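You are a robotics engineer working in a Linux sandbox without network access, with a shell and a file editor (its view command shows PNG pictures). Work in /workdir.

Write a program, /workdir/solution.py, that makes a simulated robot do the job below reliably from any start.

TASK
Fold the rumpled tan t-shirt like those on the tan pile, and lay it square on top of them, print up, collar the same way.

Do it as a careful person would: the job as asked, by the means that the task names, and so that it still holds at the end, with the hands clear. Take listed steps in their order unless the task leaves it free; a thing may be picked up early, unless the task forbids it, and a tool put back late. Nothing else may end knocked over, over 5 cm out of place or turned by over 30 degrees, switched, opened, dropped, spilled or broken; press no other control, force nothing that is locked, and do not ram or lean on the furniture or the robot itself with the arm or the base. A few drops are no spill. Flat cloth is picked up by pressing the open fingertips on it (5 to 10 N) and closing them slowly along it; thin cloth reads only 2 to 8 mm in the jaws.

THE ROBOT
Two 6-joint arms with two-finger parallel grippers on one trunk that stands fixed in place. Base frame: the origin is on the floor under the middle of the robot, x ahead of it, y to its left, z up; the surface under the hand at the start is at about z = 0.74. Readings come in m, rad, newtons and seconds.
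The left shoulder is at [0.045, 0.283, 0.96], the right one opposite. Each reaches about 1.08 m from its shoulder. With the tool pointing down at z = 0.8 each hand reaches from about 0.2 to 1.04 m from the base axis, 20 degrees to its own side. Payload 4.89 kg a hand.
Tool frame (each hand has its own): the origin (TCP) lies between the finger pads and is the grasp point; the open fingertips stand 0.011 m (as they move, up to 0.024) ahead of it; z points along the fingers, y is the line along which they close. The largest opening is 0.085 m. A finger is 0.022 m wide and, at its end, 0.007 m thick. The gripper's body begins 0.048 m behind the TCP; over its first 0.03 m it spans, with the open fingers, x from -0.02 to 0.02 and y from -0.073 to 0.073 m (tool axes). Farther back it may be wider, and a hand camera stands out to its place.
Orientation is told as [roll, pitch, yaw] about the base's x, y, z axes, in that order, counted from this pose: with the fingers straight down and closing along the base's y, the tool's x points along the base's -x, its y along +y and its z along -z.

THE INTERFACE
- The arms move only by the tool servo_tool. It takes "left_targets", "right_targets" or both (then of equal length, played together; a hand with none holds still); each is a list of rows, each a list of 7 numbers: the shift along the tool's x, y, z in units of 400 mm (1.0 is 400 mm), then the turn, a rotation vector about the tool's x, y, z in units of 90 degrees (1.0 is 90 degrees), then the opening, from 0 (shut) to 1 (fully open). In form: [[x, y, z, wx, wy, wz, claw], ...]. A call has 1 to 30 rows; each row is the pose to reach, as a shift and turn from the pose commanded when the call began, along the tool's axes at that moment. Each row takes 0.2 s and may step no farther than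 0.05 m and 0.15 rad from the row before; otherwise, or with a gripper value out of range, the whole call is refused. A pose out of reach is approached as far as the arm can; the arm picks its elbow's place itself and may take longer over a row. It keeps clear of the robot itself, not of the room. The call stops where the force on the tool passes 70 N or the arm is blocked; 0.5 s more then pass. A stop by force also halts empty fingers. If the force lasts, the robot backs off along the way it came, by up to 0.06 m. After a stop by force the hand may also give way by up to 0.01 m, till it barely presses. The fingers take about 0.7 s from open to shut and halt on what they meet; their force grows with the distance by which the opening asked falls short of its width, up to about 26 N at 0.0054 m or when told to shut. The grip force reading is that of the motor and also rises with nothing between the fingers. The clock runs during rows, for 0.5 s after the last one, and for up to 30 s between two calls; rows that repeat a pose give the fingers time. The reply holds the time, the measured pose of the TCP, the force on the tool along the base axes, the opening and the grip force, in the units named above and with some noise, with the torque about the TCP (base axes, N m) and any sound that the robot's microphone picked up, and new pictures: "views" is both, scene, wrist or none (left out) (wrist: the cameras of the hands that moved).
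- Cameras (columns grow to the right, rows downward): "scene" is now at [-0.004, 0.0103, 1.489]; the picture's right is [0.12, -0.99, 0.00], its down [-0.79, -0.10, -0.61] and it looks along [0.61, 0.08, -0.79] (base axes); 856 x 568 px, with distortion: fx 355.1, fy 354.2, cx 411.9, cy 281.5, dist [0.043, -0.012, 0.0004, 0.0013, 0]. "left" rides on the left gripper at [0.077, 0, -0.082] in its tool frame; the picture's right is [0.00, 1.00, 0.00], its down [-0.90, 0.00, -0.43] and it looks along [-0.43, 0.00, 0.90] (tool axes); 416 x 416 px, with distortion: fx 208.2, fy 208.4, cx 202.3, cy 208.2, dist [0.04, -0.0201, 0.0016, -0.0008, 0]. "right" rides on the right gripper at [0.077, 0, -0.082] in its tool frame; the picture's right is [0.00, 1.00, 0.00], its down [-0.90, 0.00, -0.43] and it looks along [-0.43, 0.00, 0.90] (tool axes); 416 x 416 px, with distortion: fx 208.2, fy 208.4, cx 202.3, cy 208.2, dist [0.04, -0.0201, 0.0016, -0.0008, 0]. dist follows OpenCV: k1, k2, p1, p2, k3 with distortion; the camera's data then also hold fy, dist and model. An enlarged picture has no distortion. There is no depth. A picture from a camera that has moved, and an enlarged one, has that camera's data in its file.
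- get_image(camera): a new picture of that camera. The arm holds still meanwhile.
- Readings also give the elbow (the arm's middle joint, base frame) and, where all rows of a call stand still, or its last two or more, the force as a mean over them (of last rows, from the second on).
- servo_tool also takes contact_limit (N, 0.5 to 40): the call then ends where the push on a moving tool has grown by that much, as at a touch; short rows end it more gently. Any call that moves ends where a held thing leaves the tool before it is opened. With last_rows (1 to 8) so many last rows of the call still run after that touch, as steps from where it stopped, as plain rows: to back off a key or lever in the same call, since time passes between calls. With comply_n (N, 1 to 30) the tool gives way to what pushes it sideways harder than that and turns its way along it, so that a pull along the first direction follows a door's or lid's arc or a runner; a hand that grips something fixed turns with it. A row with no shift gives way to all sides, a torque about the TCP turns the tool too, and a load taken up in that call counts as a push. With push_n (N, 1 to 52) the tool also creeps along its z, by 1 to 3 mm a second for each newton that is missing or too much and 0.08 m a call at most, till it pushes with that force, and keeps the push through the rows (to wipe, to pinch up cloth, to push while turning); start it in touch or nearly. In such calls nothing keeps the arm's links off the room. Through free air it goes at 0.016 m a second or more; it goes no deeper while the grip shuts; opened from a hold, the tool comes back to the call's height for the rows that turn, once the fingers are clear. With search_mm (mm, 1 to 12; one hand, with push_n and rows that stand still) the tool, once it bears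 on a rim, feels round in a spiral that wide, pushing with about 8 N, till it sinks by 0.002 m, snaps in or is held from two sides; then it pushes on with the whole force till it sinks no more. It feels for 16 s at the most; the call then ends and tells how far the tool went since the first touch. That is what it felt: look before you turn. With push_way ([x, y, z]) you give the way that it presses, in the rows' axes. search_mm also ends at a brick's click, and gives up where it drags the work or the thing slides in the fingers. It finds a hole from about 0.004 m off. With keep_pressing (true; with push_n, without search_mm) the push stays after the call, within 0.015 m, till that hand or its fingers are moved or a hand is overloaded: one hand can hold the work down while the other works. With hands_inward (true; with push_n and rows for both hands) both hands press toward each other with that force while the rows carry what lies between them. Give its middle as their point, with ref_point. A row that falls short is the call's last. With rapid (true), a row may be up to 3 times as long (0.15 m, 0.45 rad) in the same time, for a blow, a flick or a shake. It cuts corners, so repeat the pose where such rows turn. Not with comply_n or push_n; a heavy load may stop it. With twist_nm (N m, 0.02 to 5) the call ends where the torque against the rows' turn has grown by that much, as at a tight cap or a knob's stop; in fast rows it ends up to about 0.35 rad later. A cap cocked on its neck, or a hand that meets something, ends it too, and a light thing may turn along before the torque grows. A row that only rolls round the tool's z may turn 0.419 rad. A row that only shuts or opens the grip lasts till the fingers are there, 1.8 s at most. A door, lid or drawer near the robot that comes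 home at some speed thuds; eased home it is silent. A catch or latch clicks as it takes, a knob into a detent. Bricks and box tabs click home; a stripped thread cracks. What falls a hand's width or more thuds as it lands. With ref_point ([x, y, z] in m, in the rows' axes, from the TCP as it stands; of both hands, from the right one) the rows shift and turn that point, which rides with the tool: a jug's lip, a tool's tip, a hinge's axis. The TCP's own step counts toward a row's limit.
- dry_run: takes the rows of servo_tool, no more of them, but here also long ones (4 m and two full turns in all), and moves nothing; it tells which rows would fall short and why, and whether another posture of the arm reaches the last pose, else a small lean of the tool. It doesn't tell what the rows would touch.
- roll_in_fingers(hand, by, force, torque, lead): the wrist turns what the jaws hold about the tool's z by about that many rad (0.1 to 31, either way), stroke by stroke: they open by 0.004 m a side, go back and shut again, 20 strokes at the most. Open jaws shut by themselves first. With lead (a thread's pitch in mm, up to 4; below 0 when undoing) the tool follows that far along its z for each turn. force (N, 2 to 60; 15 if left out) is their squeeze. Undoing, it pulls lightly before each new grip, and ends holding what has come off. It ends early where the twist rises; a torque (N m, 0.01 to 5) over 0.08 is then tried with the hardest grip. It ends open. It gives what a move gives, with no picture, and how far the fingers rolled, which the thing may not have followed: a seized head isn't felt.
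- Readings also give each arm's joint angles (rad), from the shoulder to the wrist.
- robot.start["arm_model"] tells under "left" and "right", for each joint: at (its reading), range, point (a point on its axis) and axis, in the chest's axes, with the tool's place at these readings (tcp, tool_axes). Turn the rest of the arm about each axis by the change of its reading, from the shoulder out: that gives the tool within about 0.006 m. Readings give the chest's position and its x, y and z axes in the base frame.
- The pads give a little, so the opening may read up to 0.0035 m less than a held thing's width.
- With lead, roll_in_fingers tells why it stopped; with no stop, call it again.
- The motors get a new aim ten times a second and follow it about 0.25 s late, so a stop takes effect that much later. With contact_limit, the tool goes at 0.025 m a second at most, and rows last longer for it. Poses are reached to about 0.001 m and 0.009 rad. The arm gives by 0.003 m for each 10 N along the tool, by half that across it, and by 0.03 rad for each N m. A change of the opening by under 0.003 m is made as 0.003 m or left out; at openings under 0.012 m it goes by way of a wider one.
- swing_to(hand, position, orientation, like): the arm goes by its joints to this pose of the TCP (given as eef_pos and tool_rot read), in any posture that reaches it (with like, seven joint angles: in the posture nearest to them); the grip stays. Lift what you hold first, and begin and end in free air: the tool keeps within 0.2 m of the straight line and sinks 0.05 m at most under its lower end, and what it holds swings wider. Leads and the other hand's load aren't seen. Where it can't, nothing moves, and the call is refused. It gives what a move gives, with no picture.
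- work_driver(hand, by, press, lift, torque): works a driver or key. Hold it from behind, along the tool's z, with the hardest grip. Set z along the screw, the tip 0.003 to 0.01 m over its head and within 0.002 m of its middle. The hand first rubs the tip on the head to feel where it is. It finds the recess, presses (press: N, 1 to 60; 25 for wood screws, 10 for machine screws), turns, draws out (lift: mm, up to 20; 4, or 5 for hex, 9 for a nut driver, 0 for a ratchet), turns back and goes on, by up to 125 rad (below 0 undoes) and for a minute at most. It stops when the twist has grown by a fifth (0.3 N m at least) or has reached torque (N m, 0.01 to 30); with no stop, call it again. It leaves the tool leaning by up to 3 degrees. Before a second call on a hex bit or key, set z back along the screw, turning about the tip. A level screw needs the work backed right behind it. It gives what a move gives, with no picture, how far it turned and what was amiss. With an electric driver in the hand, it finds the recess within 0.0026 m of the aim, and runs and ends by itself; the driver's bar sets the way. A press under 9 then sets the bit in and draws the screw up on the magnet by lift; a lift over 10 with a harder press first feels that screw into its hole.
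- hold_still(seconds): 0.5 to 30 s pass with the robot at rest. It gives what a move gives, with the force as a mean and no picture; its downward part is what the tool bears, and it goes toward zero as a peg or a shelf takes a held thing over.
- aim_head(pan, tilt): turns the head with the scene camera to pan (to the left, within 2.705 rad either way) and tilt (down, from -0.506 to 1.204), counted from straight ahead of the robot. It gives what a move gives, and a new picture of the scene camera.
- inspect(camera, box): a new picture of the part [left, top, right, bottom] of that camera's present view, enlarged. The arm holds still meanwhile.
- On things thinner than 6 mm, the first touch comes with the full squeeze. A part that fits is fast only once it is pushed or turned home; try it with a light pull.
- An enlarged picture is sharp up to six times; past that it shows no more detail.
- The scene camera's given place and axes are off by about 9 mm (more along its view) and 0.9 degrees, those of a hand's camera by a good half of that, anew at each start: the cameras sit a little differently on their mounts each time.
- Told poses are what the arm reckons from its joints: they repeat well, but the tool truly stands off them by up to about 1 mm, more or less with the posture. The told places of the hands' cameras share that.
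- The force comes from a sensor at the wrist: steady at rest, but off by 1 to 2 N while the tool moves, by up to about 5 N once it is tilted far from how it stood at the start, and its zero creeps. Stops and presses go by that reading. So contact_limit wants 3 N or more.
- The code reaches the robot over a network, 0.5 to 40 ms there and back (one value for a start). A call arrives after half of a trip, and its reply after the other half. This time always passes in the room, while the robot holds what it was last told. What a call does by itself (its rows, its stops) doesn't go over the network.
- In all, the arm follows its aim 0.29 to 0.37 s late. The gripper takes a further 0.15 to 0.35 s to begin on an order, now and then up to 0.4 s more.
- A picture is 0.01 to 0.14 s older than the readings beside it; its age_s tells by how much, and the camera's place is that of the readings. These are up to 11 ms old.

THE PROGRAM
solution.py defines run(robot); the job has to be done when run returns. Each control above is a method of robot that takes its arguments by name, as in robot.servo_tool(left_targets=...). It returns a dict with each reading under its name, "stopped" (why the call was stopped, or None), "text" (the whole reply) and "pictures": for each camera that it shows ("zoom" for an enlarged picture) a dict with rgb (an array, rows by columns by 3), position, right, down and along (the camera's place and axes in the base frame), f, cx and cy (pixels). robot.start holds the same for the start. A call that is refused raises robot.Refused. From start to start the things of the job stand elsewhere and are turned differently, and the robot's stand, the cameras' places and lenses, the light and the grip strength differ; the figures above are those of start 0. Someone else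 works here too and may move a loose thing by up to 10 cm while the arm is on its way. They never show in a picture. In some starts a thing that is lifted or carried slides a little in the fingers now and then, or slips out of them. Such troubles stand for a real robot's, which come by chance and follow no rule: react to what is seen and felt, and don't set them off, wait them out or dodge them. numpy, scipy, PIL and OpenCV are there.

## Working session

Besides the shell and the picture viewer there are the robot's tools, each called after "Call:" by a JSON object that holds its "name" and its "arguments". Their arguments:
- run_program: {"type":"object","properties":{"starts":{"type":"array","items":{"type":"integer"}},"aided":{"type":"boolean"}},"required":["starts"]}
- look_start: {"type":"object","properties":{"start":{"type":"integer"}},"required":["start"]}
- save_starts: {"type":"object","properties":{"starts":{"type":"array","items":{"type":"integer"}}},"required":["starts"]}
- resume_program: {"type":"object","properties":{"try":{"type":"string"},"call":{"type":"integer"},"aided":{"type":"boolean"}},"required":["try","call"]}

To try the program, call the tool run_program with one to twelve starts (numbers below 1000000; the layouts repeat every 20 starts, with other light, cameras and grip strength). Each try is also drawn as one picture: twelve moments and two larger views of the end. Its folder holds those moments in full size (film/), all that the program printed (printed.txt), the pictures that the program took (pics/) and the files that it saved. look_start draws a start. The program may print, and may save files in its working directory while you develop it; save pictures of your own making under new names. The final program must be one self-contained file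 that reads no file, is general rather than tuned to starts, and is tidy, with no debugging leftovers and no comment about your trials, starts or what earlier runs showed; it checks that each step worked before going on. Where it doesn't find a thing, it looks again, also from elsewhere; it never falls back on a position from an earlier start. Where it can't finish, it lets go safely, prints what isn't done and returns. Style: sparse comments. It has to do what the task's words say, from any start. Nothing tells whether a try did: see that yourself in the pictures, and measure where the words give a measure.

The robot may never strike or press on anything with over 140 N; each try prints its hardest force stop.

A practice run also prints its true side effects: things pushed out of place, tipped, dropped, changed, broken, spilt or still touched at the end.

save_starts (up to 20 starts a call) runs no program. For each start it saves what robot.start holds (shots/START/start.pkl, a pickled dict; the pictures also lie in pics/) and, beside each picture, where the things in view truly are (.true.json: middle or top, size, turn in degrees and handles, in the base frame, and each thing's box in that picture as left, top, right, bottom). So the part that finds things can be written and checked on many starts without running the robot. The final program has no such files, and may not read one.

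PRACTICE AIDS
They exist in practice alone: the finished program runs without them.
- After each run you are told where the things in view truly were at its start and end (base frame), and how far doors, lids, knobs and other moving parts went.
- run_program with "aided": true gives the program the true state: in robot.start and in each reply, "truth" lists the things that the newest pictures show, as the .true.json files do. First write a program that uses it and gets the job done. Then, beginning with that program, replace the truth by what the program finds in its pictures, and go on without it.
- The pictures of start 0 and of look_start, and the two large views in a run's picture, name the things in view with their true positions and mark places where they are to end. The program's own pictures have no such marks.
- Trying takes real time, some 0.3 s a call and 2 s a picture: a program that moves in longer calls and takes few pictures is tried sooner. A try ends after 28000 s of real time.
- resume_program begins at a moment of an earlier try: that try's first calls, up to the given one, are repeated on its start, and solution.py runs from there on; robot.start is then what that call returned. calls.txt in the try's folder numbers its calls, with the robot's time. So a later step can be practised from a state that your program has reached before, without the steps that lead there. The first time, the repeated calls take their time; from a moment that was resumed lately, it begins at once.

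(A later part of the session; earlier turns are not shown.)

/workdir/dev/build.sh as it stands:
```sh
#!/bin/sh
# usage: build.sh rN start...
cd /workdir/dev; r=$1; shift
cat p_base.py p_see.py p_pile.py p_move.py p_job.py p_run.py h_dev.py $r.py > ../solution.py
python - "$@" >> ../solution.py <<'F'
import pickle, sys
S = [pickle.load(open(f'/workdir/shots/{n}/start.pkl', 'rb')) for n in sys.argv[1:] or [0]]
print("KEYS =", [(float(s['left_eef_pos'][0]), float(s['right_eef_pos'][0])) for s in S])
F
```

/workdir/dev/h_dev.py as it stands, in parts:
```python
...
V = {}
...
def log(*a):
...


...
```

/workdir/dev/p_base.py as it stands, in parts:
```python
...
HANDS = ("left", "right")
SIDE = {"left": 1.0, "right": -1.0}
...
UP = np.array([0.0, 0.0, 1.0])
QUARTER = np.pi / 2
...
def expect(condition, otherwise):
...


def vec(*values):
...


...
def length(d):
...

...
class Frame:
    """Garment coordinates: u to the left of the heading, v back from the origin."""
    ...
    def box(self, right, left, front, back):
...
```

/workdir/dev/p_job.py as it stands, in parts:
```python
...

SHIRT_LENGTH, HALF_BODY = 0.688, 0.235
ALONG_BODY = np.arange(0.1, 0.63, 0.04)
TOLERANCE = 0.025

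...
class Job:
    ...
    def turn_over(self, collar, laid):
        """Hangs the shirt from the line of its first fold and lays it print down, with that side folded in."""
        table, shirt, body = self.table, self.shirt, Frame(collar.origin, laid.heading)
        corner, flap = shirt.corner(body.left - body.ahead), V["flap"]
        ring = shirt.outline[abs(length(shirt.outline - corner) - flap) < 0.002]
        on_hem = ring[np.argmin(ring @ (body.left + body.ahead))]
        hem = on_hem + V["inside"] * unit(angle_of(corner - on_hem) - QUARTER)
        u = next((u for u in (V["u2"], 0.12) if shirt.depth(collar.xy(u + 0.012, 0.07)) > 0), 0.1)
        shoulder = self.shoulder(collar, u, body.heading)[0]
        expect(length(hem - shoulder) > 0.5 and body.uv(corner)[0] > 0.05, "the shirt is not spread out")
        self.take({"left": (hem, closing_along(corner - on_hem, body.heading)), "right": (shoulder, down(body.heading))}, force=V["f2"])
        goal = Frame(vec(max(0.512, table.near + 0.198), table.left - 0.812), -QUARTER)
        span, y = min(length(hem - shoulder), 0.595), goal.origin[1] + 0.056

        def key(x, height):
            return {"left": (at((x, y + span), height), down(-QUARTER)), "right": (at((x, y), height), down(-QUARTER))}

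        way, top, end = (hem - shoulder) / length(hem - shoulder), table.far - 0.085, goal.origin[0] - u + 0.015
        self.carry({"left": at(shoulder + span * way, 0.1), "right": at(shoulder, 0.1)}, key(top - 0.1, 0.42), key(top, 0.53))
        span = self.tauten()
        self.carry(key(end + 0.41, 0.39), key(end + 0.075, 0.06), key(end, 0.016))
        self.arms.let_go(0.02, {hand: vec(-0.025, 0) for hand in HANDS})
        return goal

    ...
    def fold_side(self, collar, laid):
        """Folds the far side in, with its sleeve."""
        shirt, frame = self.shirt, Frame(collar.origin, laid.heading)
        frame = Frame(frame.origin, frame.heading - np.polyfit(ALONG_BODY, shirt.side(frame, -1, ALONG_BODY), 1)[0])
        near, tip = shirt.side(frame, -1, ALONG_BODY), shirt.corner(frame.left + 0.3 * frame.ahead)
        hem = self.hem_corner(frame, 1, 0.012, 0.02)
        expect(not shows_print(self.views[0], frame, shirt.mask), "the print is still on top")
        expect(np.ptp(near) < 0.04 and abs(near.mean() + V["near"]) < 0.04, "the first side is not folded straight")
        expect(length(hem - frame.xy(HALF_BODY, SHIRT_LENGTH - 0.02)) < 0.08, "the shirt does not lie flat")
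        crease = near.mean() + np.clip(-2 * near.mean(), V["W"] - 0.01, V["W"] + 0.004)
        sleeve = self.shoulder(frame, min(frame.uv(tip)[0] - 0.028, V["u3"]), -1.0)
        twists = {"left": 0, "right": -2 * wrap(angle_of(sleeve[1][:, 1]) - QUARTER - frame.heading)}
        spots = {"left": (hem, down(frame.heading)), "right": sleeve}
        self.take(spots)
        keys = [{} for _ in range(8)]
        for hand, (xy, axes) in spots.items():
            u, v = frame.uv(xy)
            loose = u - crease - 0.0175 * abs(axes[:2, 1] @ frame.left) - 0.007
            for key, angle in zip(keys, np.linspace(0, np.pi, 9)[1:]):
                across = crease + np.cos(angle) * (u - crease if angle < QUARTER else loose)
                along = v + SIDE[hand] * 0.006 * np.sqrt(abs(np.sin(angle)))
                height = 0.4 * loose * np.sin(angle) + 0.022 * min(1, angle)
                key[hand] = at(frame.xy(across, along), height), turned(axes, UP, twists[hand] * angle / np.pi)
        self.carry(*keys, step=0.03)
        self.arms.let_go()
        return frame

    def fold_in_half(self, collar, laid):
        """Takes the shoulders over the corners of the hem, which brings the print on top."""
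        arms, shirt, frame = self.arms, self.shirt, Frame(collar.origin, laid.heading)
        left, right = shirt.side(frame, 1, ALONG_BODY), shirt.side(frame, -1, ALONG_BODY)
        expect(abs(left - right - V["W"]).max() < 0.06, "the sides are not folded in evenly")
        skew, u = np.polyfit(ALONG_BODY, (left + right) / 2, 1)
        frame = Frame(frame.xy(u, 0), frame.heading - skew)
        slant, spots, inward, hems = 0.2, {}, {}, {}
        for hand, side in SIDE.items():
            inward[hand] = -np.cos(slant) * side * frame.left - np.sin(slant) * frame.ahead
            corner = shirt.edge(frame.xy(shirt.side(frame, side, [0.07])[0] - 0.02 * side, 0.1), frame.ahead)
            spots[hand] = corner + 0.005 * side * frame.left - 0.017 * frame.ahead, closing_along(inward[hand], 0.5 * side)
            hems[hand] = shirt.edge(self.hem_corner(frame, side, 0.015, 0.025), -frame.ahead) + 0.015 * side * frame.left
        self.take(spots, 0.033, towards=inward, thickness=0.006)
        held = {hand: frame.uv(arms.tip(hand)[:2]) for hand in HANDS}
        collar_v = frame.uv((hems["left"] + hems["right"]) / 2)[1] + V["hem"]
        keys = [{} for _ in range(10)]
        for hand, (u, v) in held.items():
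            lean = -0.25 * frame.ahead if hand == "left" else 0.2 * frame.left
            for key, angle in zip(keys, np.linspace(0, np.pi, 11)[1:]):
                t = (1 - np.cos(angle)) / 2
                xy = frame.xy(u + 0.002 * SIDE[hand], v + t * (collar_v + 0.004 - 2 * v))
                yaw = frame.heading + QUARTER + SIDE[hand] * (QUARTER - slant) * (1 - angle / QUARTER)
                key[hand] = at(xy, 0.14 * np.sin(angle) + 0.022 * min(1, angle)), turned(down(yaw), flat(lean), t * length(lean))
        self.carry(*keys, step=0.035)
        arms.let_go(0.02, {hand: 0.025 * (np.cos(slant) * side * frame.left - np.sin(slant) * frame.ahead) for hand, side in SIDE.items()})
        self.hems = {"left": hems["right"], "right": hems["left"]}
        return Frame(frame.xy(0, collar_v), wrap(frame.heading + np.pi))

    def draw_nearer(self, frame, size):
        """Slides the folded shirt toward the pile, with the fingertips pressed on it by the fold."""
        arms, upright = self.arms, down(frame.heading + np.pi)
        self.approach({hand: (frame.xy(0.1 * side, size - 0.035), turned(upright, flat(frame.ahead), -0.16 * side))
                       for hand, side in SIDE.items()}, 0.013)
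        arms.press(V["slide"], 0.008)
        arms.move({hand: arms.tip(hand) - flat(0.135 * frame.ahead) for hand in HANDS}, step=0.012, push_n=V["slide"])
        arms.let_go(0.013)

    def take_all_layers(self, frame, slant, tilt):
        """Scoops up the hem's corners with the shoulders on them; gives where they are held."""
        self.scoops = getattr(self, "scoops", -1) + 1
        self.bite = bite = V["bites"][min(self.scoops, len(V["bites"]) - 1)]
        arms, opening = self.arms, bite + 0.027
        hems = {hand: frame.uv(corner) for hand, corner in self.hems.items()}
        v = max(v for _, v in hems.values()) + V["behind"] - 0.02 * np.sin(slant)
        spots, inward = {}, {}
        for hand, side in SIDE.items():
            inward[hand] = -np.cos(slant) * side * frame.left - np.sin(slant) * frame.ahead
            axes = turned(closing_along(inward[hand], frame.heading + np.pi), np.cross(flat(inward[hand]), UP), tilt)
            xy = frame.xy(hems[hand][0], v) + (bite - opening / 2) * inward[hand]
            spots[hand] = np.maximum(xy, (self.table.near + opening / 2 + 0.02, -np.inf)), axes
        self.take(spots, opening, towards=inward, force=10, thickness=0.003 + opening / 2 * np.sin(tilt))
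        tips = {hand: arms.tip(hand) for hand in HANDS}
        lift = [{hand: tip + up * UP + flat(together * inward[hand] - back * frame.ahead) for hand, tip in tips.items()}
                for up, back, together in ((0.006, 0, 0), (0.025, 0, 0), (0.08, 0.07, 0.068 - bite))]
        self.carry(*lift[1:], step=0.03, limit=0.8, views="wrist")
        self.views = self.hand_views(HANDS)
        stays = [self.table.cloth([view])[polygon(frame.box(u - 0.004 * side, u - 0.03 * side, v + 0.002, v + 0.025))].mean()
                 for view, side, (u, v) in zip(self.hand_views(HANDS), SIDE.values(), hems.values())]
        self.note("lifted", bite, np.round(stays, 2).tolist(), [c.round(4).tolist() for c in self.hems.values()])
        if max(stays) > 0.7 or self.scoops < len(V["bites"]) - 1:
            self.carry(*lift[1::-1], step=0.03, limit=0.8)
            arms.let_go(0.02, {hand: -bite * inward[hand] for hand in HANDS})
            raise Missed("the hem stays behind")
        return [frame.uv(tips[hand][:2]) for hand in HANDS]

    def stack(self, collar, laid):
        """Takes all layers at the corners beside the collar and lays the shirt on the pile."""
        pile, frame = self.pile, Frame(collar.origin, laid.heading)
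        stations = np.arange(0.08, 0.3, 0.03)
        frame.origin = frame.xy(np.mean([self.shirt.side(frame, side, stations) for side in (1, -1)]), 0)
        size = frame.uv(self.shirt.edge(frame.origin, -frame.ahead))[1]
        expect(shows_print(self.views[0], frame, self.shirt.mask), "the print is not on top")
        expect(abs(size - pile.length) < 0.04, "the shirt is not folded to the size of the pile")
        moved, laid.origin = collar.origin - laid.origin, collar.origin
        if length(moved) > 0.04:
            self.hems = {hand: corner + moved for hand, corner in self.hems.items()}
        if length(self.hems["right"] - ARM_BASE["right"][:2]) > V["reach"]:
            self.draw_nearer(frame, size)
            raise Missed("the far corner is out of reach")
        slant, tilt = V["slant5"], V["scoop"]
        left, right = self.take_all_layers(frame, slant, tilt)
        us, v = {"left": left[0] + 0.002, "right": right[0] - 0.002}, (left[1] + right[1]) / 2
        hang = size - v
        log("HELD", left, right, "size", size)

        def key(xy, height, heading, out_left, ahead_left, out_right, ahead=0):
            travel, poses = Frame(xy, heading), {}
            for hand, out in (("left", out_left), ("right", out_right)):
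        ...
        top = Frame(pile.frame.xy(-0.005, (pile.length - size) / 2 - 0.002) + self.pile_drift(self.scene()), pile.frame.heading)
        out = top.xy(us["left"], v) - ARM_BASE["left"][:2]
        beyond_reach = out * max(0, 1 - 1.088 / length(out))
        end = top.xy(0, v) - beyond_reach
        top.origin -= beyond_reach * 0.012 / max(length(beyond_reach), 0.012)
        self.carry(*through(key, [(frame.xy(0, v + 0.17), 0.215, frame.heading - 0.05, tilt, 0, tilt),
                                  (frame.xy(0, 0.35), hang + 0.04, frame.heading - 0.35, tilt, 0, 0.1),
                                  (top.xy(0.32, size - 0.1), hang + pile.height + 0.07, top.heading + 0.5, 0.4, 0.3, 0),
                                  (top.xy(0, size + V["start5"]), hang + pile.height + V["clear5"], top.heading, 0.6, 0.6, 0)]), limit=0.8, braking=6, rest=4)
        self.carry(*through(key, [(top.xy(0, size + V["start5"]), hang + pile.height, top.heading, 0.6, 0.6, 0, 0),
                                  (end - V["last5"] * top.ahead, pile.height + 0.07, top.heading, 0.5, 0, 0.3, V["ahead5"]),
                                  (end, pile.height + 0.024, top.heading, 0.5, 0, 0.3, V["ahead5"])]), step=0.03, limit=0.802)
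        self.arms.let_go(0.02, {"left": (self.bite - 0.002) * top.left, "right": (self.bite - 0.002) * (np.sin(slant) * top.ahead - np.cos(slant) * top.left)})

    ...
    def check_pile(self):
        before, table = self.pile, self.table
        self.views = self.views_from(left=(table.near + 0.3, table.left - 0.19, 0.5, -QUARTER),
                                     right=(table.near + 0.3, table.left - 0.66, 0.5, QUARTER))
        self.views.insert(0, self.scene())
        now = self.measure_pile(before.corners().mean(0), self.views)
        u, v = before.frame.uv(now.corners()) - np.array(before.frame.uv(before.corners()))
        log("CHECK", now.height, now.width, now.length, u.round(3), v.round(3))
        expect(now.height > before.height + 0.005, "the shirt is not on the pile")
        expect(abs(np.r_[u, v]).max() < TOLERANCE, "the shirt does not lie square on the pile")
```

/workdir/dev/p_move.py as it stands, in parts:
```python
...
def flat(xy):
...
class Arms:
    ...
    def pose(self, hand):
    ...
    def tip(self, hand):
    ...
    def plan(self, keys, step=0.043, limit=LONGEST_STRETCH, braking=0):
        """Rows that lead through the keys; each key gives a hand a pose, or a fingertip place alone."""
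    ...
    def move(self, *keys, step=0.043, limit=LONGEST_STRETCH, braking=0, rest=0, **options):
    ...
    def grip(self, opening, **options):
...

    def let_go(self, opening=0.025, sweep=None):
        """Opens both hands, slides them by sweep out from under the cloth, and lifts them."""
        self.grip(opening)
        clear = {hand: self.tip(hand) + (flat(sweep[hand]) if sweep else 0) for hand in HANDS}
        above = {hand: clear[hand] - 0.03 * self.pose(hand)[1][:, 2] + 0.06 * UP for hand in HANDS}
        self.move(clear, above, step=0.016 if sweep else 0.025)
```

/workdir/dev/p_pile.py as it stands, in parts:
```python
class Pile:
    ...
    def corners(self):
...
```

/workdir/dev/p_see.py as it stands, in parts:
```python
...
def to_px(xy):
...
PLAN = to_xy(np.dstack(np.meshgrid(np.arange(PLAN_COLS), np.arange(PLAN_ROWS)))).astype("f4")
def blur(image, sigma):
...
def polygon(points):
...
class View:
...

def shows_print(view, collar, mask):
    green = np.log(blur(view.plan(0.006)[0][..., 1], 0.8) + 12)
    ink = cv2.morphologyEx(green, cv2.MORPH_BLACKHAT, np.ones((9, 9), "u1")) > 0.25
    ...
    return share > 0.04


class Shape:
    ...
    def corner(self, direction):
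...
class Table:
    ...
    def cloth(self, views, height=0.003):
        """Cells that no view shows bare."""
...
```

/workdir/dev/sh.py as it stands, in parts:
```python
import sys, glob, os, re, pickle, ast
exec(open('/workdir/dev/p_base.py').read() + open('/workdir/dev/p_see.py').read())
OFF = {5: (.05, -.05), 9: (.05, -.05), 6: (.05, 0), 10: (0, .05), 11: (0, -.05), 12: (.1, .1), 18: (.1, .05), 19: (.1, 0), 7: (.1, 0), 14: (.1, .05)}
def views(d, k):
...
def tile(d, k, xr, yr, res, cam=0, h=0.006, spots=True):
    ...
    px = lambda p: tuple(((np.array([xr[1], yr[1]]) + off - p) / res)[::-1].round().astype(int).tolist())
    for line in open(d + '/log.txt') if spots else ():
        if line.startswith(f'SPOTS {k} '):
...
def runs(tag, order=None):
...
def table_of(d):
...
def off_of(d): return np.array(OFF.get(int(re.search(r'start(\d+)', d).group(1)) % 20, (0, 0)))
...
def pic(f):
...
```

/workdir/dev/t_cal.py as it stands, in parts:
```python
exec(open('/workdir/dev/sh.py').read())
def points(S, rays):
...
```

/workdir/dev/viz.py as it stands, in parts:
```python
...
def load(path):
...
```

View /workdir/pics/t.png

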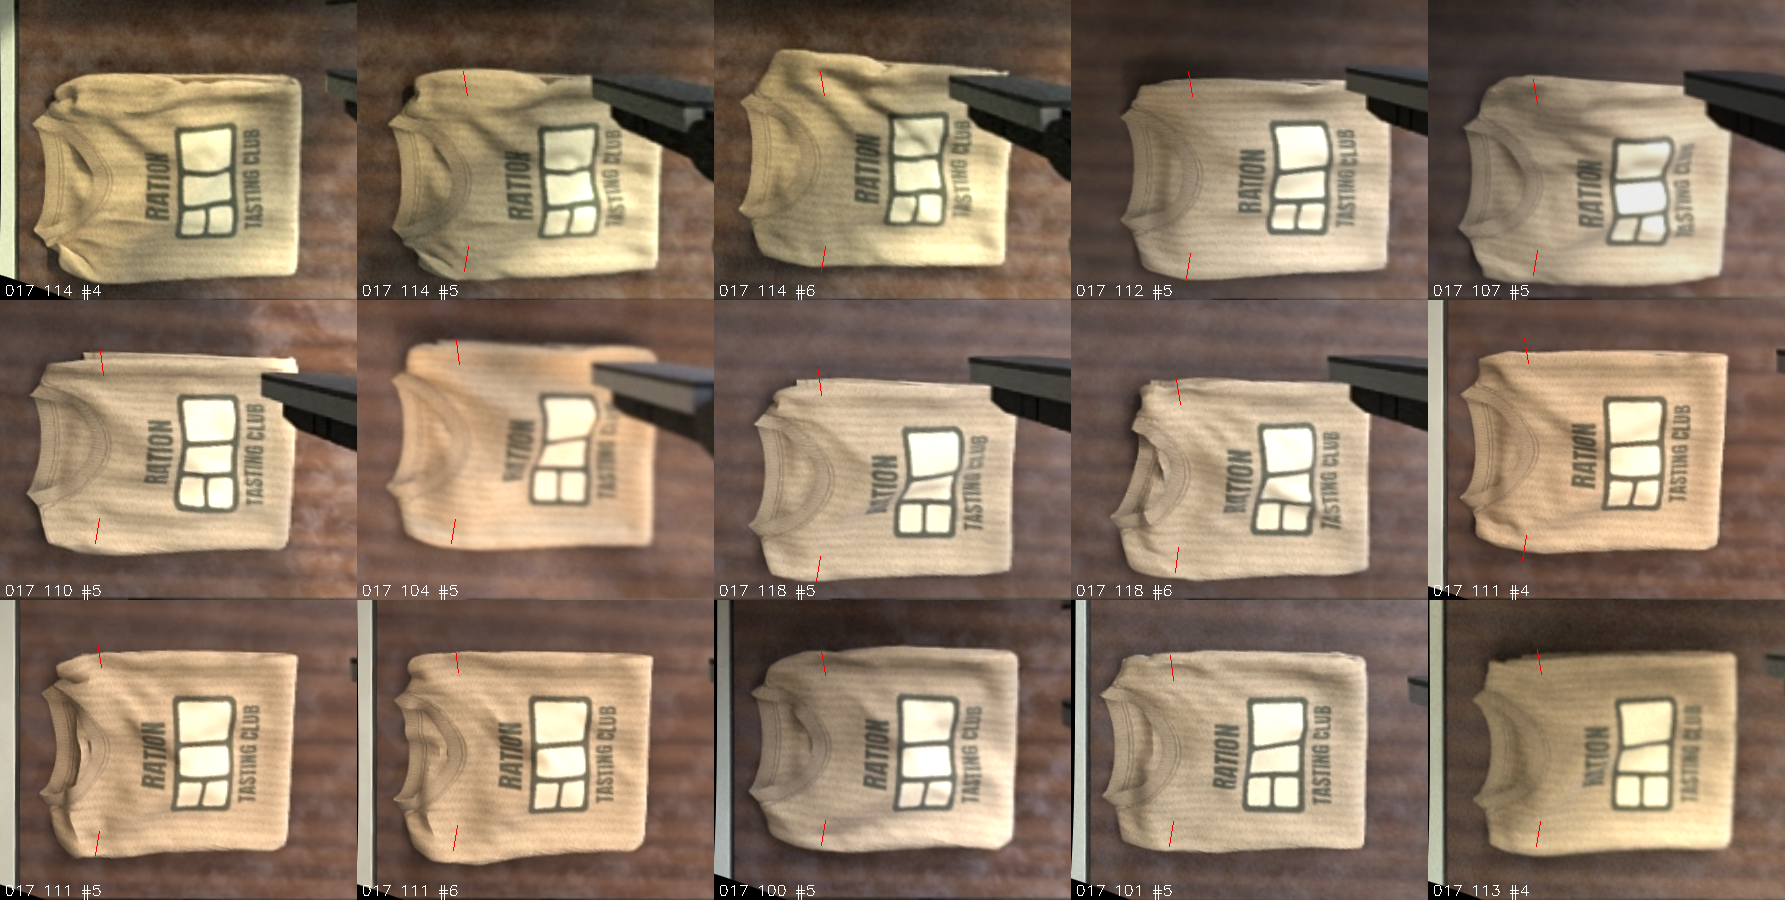

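View /workdir/pics/u.png

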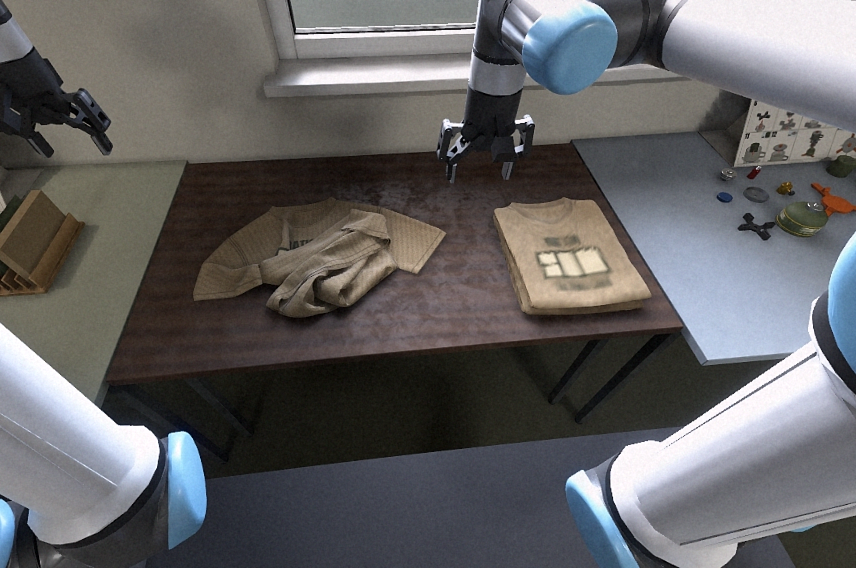

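```bash
cd /workdir; cat > /tmp/a.py <<'E'
exec(open('/workdir/dev/sh.py').read())
boxes=[(.004,.03,.002,.025),(0,.018,0,.015),(0,.02,0,.06),(.002,.02,-.002,.01),(-.002,.012,0,.08)]
for d in runs('017'):
    t=table_of(d)
    for k,l in enumerate([x for x in open(d+'/log.txt') if x.startswith('NOTE')]):
        hems=np.array(ast.literal_eval(l[l.index('[['):l.index(']]')+2])); out=[]
        for v,h,s in zip(views(d,f'lifted{k+1}'),hems,(1,-1)):
            c=t.cloth([v]); f=Frame(h,QUARTER)
            out.append([round(float(c[polygon(f.box(-a*s,-b*s,p,q))].mean()),2) for a,b,p,q in boxes])
        print(d[-3:],l.split()[2],*out)
E
python /tmp/a.py
```

```text
100 0.021 [1.0, 1.0, 1.0, 1.0, 1.0] [0.0, 0.0, 0.0, 0.0, 0.0]
100 0.044 [0.2, 0.0, 0.18, 0.0, 0.0] [0.35, 0.0, 0.12, 0.0, 0.0]
101 0.025 [0.32, 0.0, 0.02, 0.0, 0.0] [0.14, 0.0, 0.0, 0.0, 0.0]
101 0.044 [0.29, 0.0, 0.56, 0.0, 0.39] [0.39, 0.02, 0.33, 0.0, 0.06]
104 0.044 [0.0, 0.0, 0.0, 0.0, 0.0] [0.0, 0.0, 0.0, 0.0, 0.0]
105 0.044 [0.0, 0.0, 0.0, 0.0, 0.0] [0.52, 0.04, 0.59, 0.0, 0.33]
107 0.044 [0.03, 0.0, 0.26, 0.0, 0.15] [0.0, 0.0, 0.0, 0.0, 0.0]
109 0.044 [0.0, 0.0, 0.0, 0.0, 0.0] [0.0, 0.0, 0.0, 0.0, 0.0]
110 0.044 [0.0, 0.0, 0.0, 0.0, 0.03] [0.0, 0.0, 0.0, 0.0, 0.0]
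111 0.016 [1.0, 1.0, 1.0, 1.0, 1.0] [1.0, 0.97, 0.99, 1.0, 0.97]
111 0.028 [1.0, 1.0, 1.0, 1.0, 1.0] [1.0, 1.0, 1.0, 1.0, 1.0]
111 0.044 [0.0, 0.0, 0.0, 0.0, 0.0] [0.0, 0.0, 0.0, 0.0, 0.0]
112 0.044 [0.0, 0.0, 0.0, 0.0, 0.0] [0.0, 0.0, 0.0, 0.0, 0.0]
113 0.044 [0.0, 0.0, 0.0, 0.0, 0.0] [0.65, 0.18, 0.23, 0.22, 0.01]
114 0.044 [0.0, 0.0, 0.25, 0.0, 0.22] [0.74, 0.26, 0.57, 0.19, 0.27]
114 0.044 [0.0, 0.0, 0.0, 0.0, 0.0] [0.2, 0.0, 0.24, 0.0, 0.04]
118 0.019 [0.0, 0.0, 0.0, 0.0, 0.0] [0.99, 0.78, 0.95, 0.9, 0.91]
118 0.044 [0.0, 0.0, 0.0, 0.0, 0.0] [0.0, 0.0, 0.0, 0.0, 0.0]
```

```bash
cd /workdir; cp dev/p_job.py dev/old_job13.py; python - <<'E'
p='dev/p_job.py'; s=open(p).read()
def rep(a,b):
    global s
    assert s.count(a)==1,(s.count(a),a); s=s.replace(a,b)
rep('''HALF_BODY = 0.688, 0.235
''','''HALF_BODY = 0.688, 0.235
FOLDED_WIDTH = 0.264
''')
rep('''corner, flap = shirt.corner(body.left - body.ahead), V["flap"]
        ring = shirt.outline[abs(length(shirt.outline - corner) - flap) < 0.002]''','''corner = shirt.corner(body.left - body.ahead)
        ring = shirt.outline[abs(length(shirt.outline - corner) - 0.097) < 0.002]''')
rep('V["inside"]','0.042'); rep('V["u2"]','0.139'); rep('V["f2"]','9'); rep('V["near"]','FOLDED_WIDTH / 2')
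rep('V["W"] - 0.01, V["W"] + 0.004','FOLDED_WIDTH - 0.01, FOLDED_WIDTH + 0.004'); rep('V["W"]','FOLDED_WIDTH')
rep('V["u3"]','0.31'); rep('V["hem"]','0.08'); rep('V["behind"] - 0.02 * np.sin(slant)','0.013')
s=s.replace('V["slide"]','9').replace('V["start5"]','0.035').replace('V["ahead5"]','0.55')
rep('V["clear5"]','0.055'); rep('V["last5"]','0.014'); rep('V["reach"]','0.965'); rep('V["slant5"], V["scoop"]','0.15, 0.14')
rep('''        self.scoops = getattr(self, "scoops", -1) + 1
        self.bite = bite = V["bites"][min(self.scoops, len(V["bites"]) - 1)]
        arms, opening = self.arms, bite + 0.027
''','''        arms, bite, opening = self.arms, 0.043, 0.071
''')
rep("0.068 - bite","0.025")
rep("frame.box(u - 0.004 * side, u - 0.03 * side, v + 0.002, v + 0.025)","frame.box(u - 0.002 * side, u - 0.02 * side, v - 0.001, v + 0.011)")
rep("if max(stays) > 0.7 or self.scoops < len(V[\"bites\"]) - 1:","if max(stays) > 0.6:")
rep("arms.let_go(0.02, {hand: -bite * inward[hand] for hand in HANDS})","self.drop_corners(frame)")
rep('''    def stack(''','''    def drop_corners(self, frame):
        _, first, wider, sweep, rise = V["release"]
        self.arms.let_go(first, {hand: flat(sweep * side * frame.left) + rise * UP for hand, side in SIDE.items()}, wider)

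    def stack(''')
a=s.index('''        self.arms.let_go(0.02, {"left": (self.bite'''); b=s.index("\n",a)
s=s[:a]+"        self.drop_corners(top)"+s[b:]
s=s.replace("0.5, 0, 0.3, 0.55)",'0.5, 0, V["release"][0], 0.55)')
rep("self.arms.let_go(0.02, {hand: vec(-0.025, 0) for hand in HANDS})","self.arms.let_go(0.02, {hand: vec(-0.025, 0, 0) for hand in HANDS})")
rep("{hand: 0.025 * (np.cos(slant) * side * frame.left - np.sin(slant) * frame.ahead) for","{hand: 0.025 * flat(np.cos(slant) * side * frame.left - np.sin(slant) * frame.ahead) for")
rep('''        expect(abs(np.r_[u, v]).max() < TOLERANCE, "the shirt does not lie square on the pile")
''','''        expect(shows_print(self.views[0], now.frame, polygon(now.corners()), now.height), "the print does not show")
        expect(abs(np.r_[u, v]).max() < TOLERANCE, "the shirt does not lie square on the pile")
''')
open(p,'w').write(s)

p='dev/p_move.py'; s=open(p).read()
a=s.index("    def let_go(")
s=s[:a]+'''    def let_go(self, opening=0.025, sweep=None, wider=0):
        """Opens both hands, slides them by sweep out from under the cloth, and lifts them."""
        self.grip(opening)
        self.opening = max(opening, wider)
        clear = {hand: self.tip(hand) + (sweep[hand] if sweep else 0) for hand in HANDS}
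        above = {hand: clear[hand] - 0.03 * self.pose(hand)[1][:, 2] + 0.06 * UP for hand in HANDS}
        self.move(clear, above, step=0.016 if sweep else 0.025)
'''
open(p,'w').write(s)
p='dev/p_see.py'; s=open(p).read()
rep("def shows_print(view, collar, mask):","def shows_print(view, collar, mask, height=0.006):")
rep("view.plan(0.006)[0][..., 1]","view.plan(height)[0][..., 1]")
open(p,'w').write(s)
E
grep -n 'V\[' dev/p_*.py
cat > dev/r14.py <<'E'


OPTIONS = dict(rounds=2, release=((0.6, 0.028, 0.04, 0.02, 0.012), (0.6, 0.028, 0.04, 0.035, 0.025), (0.3, 0.03, 0.045, 0.025, 0.01), (0.45, 0.03, 0.05, 0.008, 0.01)))
E
cat > /tmp/a.py <<'E'
exec(open('/workdir/dev/sh.py').read()+open('/workdir/dev/p_pile.py').read())
def log(*a): print(*a,end=' ')
for d in runs('017')+runs('015',[84,87,91,93]):
    o=off_of(d); f=Frame(o+(.695,-.565),0); v=views(d,'end')
    print(d[-3:],end=' '); [shows_print(x,f,polygon(f.box(-.143,.143,0,.36)),.066) for x in v[:2]]; print()
E
python /tmp/a.py; dev/build.sh r14 0 && python dev/fake2.py 0 5 7 11 12 2>&1 | cut -c1-170 | grep -v "spread"
```

```text
dev/p_job.py:308:        _, first, wider, sweep, rise = V["release"]
dev/p_job.py:348:                                  (end - 0.014 * top.ahead, pile.height + 0.07, top.heading, 0.5, 0, V["release"][0], 0.55),
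dev/p_job.py:349:                                  (end, pile.height + 0.024, top.heading, 0.5, 0, V["release"][0], 0.55)]), step=0.03, limit=0.802)
dev/p_run.py:18:        retry(job, job.fold_and_stack, [(False,)] + [(True,)] * V["rounds"])
100 PRINT 0.116 PRINT 0.124 
101 PRINT 0.144 PRINT 0.149 
104 PRINT 0.179 PRINT 0.128 
105 PRINT 0.084 PRINT 0.109 
107 PRINT 0.129 PRINT 0.121 
109 PRINT 0.13 PRINT 0.16 
110 PRINT 0.131 PRINT 0.108 
111 PRINT 0.114 PRINT 0.131 
112 PRINT 0.164 PRINT 0.133 
113 PRINT 0.146 PRINT 0.136 
114 PRINT 0.091 PRINT 0.073 
118 PRINT 0.175 PRINT 0.148 
t84 PRINT 0.153 PRINT 0.171 
t87 PRINT 0.135 PRINT 0.175 
t91 PRINT 0.127 PRINT 0.119 
t93 PRINT 0.146 PRINT 0.11 
REACH [np.float64(0.185), np.float64(0.792)] [np.float64(0.0), np.float64(0.27)]
REACH [np.float64(0.214), np.float64(0.794)] [np.float64(0.0), np.float64(0.08)]
MISSED the far corner is out of reach
REACH [np.float64(0.308), np.float64(0.786)] [np.float64(0.0), np.float64(0.0)]
REACH [np.float64(0.209), np.float64(0.794)] [np.float64(0.0), np.float64(0.06)]
MISSED the far corner is out of reach
REACH [np.float64(0.256), np.float64(0.794)] [np.float64(0.0), np.float64(0.37)]
start 0 [0 0]
  53 stack/take_all_layers n=5 clear 0.029 (6, 6, 4) st 0.221..0.766 q6 2.12 sinq5 0.95 [0.44 0.22 0.85] 8 [0.59 0.21 0.85] 18
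The shirt is not neatly folded on the pile: the shirt is not on the pile
  time 158 calls 63
start 5 [ 0.05 -0.05]
  53 stack/take_all_layers n=5 clear 0.022 (6, 6, 4) st 0.248..0.768 q6 2.10 sinq5 0.99 [0.44 0.17 0.85] 8 [0.59 0.17 0.85] 9
  54 attempt/stack n=30 clear 0.036 (6, 6, 0) st 0.346..0.798 q6 2.28 sinq5 0.68 [ 0.34 -0.5   1.12] 51 [ 0.34 -0.71  1.12] 0
  56 attempt/stack n=17 clear 0.116 (4, 0, 1) st 0.448..0.810 q6 2.52 sinq5 0.69 [ 0.62 -0.49  0.81] 61 [ 0.63 -0.71  0.81] 45
  57 grip/stay n=1 clear 0.174 (5, 0, 0) st 0.530..0.810 q6 2.52 sinq5 0.74 [ 0.62 -0.49  0.81] 61 [ 0.63 -0.71  0.81] 45
The shirt is not neatly folded on the pile: the shirt is not on the pile
  time 160 calls 63
start 7 [0.1 0. ]
  62 stack/take_all_layers n=5 clear 0.022 (6, 6, 4) st 0.338..0.764 q6 2.00 sinq5 1.00 [0.49 0.09 0.85] 8 [0.64 0.09 0.85] 8
  63 attempt/stack n=30 clear 0.035 (4, 4, 0) st 0.436..0.800 q6 2.38 sinq5 0.68 [ 0.4  -0.45  1.12] 49 [ 0.39 -0.67  1.12] 0
  64 attempt/stack n=16 clear 0.121 (6, 6, 1) st 0.455..0.808 q6 2.57 sinq5 0.69 [ 0.68 -0.45  0.81] 61 [ 0.69 -0.67  0.81] 45
  65 grip/stay n=1 clear 0.184 (6, 6, 0) st 0.546..0.808 q6 2.57 sinq5 0.72 [ 0.68 -0.45  0.81] 61 [ 0.69 -0.67  0.81] 45
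The shirt is not neatly folded on the pile: the shirt is not on the pile
  time 178 calls 71
start 11 [ 0.   -0.05]
  53 stack/take_all_layers n=5 clear 0.022 (6, 6, 4) st 0.242..0.768 q6 2.10 sinq5 0.99 [0.44 0.17 0.85] 8 [0.59 0.17 0.85] 8
  54 attempt/stack n=30 clear 0.035 (6, 6, 0) st 0.341..0.798 q6 2.25 sinq5 0.70 [ 0.3  -0.51  1.12] 50 [ 0.29 -0.72  1.12] 0
The shirt is not neatly folded on the pile: the shirt is not on the pile
  time 159 calls 63
start 12 [0.1 0.1]
  45 attempt/fold_in_half n=25 clear 0.037 (4, 5, 14) st 0.333..0.796 q6 1.90 sinq5 0.99 [0.68 0.45 0.78] 14 [0.46 0.45 0.78] 14
  63 stack/take_all_layers n=5 clear 0.033 (6, 6, 4) st 0.289..0.767 q6 2.04 sinq5 0.92 [0.49 0.19 0.85] 8 [0.64 0.18 0.85] 24
The shirt is not neatly folded on the pile: the shirt is not on the pile
  time 183 calls 72
```

Call:
{"name": "save_starts", "arguments": {"starts": [120,121,122,123,124,125,126,127,128,129,130,131,132,133,134,135,136,137,138,139]}}

```text
shots/120: start.pkl, pics/000_scene.true.json, pics/000_right.true.json, pics/000_left.true.json
shots/121: start.pkl, pics/000_scene.true.json, pics/000_right.true.json, pics/000_left.true.json
shots/122: start.pkl, pics/000_scene.true.json, pics/000_right.true.json, pics/000_left.true.json
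shots/123: start.pkl, pics/000_scene.true.json, pics/000_right.true.json, pics/000_left.true.json
shots/124: start.pkl, pics/000_scene.true.json, pics/000_right.true.json, pics/000_left.true.json
shots/125: start.pkl, pics/000_scene.true.json, pics/000_right.true.json, pics/000_left.true.json
shots/126: start.pkl, pics/000_scene.true.json, pics/000_right.true.json, pics/000_left.true.json
shots/127: start.pkl, pics/000_scene.true.json, pics/000_right.true.json, pics/000_left.true.json
shots/128: start.pkl, pics/000_scene.true.json, pics/000_right.true.json, pics/000_left.true.json
shots/129: start.pkl, pics/000_scene.true.json, pics/000_right.true.json, pics/000_left.true.json
shots/130: start.pkl, pics/000_scene.true.json, pics/000_right.true.json, pics/000_left.true.json
shots/131: start.pkl, pics/000_scene.true.json, pics/000_right.true.json, pics/000_left.true.json
shots/132: start.pkl, pics/000_scene.true.json, pics/000_right.true.json, pics/000_left.true.json
shots/133: start.pkl, pics/000_scene.true.json, pics/000_right.true.json, pics/000_left.true.json
shots/134: start.pkl, pics/000_scene.true.json, pics/000_right.true.json, pics/000_left.true.json
shots/135: start.pkl, pics/000_scene.true.json, pics/000_right.true.json, pics/000_left.true.json
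shots/136: start.pkl, pics/000_scene.true.json, pics/000_right.true.json, pics/000_left.true.json
shots/137: start.pkl, pics/000_scene.true.json, pics/000_right.true.json, pics/000_left.true.json
shots/138: start.pkl, pics/000_scene.true.json, pics/000_right.true.json, pics/000_left.true.json
shots/139: start.pkl, pics/000_scene.true.json, pics/000_right.true.json, pics/000_left.true.json
```

```bash
cd /workdir; cat > /tmp/a.py <<'E'
exec(open('/workdir/dev/sh.py').read()+open('/workdir/dev/p_pile.py').read())
for d in runs('017')+runs('015',[84,87,91,93,85,88,89,95,99]):
    o=off_of(d); L=pickle.load(open(d+'/look_0.pkl','rb'))
    fs=sorted(glob.glob(d+'/pics/*right.png'))
    a,b=[View('right',pic(f),L['mounts']['right']) for f in (fs[5],fs[-3])]
    col,row=to_px(o+(.516,-.563)).round().astype(int)
    out=[]
    for s in (3,5):
        im=[blur(np.log(v.plan(h,PLAN[row-r:row+r,col-c:col+c])[0][...,1]+12.),s) for v,h,r,c in ((a,.034,85,60),(b,.06,110,80))]
        fit=cv2.matchTemplate(im[1],im[0],cv2.TM_CCOEFF_NORMED); _,best,_,pl=cv2.minMaxLoc(fit); out+=[round(best,2),(np.array(pl)-(20,25))*1.5]
    print(d[-3:],a.origin.round(2),b.origin.round(2),*out)
E
python /tmp/a.py
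```

```text
100 [ 0.5  -0.61  1.23] [ 0.51 -0.61  1.23] 0.56 [ 22.5 -15. ] 0.58 [ 22.5 -16.5]
101 [ 0.51 -0.62  1.24] [ 0.51 -0.61  1.24] 0.73 [13.5 -1.5] 0.76 [13.5 -1.5]
104 [ 0.51 -0.61  1.23] [ 0.51 -0.6   1.23] 0.87 [-1.5 -4.5] 0.89 [ 0.  -4.5]
105 [ 0.56 -0.66  1.24] [ 0.56 -0.66  1.24] 0.41 [ 21. -12.] 0.44 [ 21. -15.]
107 [ 0.61 -0.62  1.25] [ 0.61 -0.61  1.25] 0.54 [ 6. -3.] 0.58 [ 7.5 -3. ]
109 [ 0.56 -0.66  1.24] [ 0.57 -0.66  1.24] 0.71 [-4.5 -4.5] 0.76 [-3. -6.]
110 [ 0.51 -0.57  1.23] [ 0.51 -0.56  1.23] 0.77 [24.  -4.5] 0.81 [22.5 -6. ]
111 [ 0.5  -0.66  1.24] [ 0.51 -0.66  1.24] 0.69 [22.5 -6. ] 0.71 [22.5 -7.5]
112 [ 0.6  -0.51  1.24] [ 0.61 -0.51  1.24] 0.88 [25.5 -7.5] 0.91 [25.5 -9. ]
113 [ 0.51 -0.61  1.24] [ 0.51 -0.61  1.24] 0.79 [10.5 -6. ] 0.8 [10.5 -6. ]
114 [ 0.61 -0.56  1.24] [ 0.61 -0.56  1.24] 0.42 [-30.  -37.5] 0.47 [-30.  -37.5]
118 [ 0.6  -0.56  1.23] [ 0.61 -0.56  1.23] 0.88 [ 6. -9.] 0.91 [ 6. -9.]
t84 [ 0.51 -0.62  1.24] [ 0.51 -0.62  1.24] 0.85 [  1.5 -10.5] 0.88 [  1.5 -12. ]
t87 [ 0.61 -0.62  1.24] [ 0.61 -0.62  1.24] 0.82 [-1.5 -7.5] 0.85 [-1.5 -7.5]
t91 [ 0.51 -0.66  1.24] [ 0.51 -0.66  1.24] 0.75 [-13.5 -12. ] 0.81 [-13.5 -12. ]
t93 [ 0.51 -0.61  1.24] [ 0.51 -0.61  1.24] 0.81 [ 10.5 -12. ] 0.85 [  9. -12.]
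t85 [ 0.56 -0.66  1.23] [ 0.56 -0.66  1.23] 0.61 [ 1.5 -4.5] 0.66 [ 3. -6.]
t88 [ 0.5  -0.61  1.24] [ 0.51 -0.61  1.24] 0.78 [-1.5 -6. ] 0.82 [-1.5 -7.5]
t89 [ 0.56 -0.66  1.24] [ 0.56 -0.66  1.24] 0.82 [-10.5   1.5] 0.87 [-10.5   0. ]
t95 [ 0.51 -0.62  1.24] [ 0.51 -0.61  1.24] 0.87 [-12.  -9.] 0.91 [-12.  -9.]
t99 [ 0.61 -0.61  1.24] [ 0.61 -0.61  1.24] 0.8 [-6. -3.] 0.87 [-6. -3.]
```

```bash
cd /workdir && cat dev/build.sh && cat dev/r14.py && wc -l dev/p_*.py && ls runs | tail -5
```

```text
#!/bin/sh
# usage: build.sh rN start...
cd /workdir/dev; r=$1; shift
cat p_base.py p_see.py p_pile.py p_move.py p_job.py p_run.py h_dev.py $r.py > ../solution.py
python - "$@" >> ../solution.py <<'F'
import pickle, sys
S = [pickle.load(open(f'/workdir/shots/{n}/start.pkl', 'rb')) for n in sys.argv[1:] or [0]]
print("KEYS =", [(float(s['left_eef_pos'][0]), float(s['right_eef_pos'][0])) for s in S])
F


OPTIONS = dict(rounds=2, release=((0.6, 0.028, 0.04, 0.02, 0.012), (0.6, 0.028, 0.04, 0.035, 0.025), (0.3, 0.03, 0.045, 0.025, 0.01), (0.45, 0.03, 0.05, 0.008, 0.01)))
   66 dev/p_base.py
  382 dev/p_job.py
  216 dev/p_move.py
   30 dev/p_pile.py
   21 dev/p_run.py
  272 dev/p_see.py
  987 total
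017_start111
017_start112
017_start113
017_start114
017_start118
```

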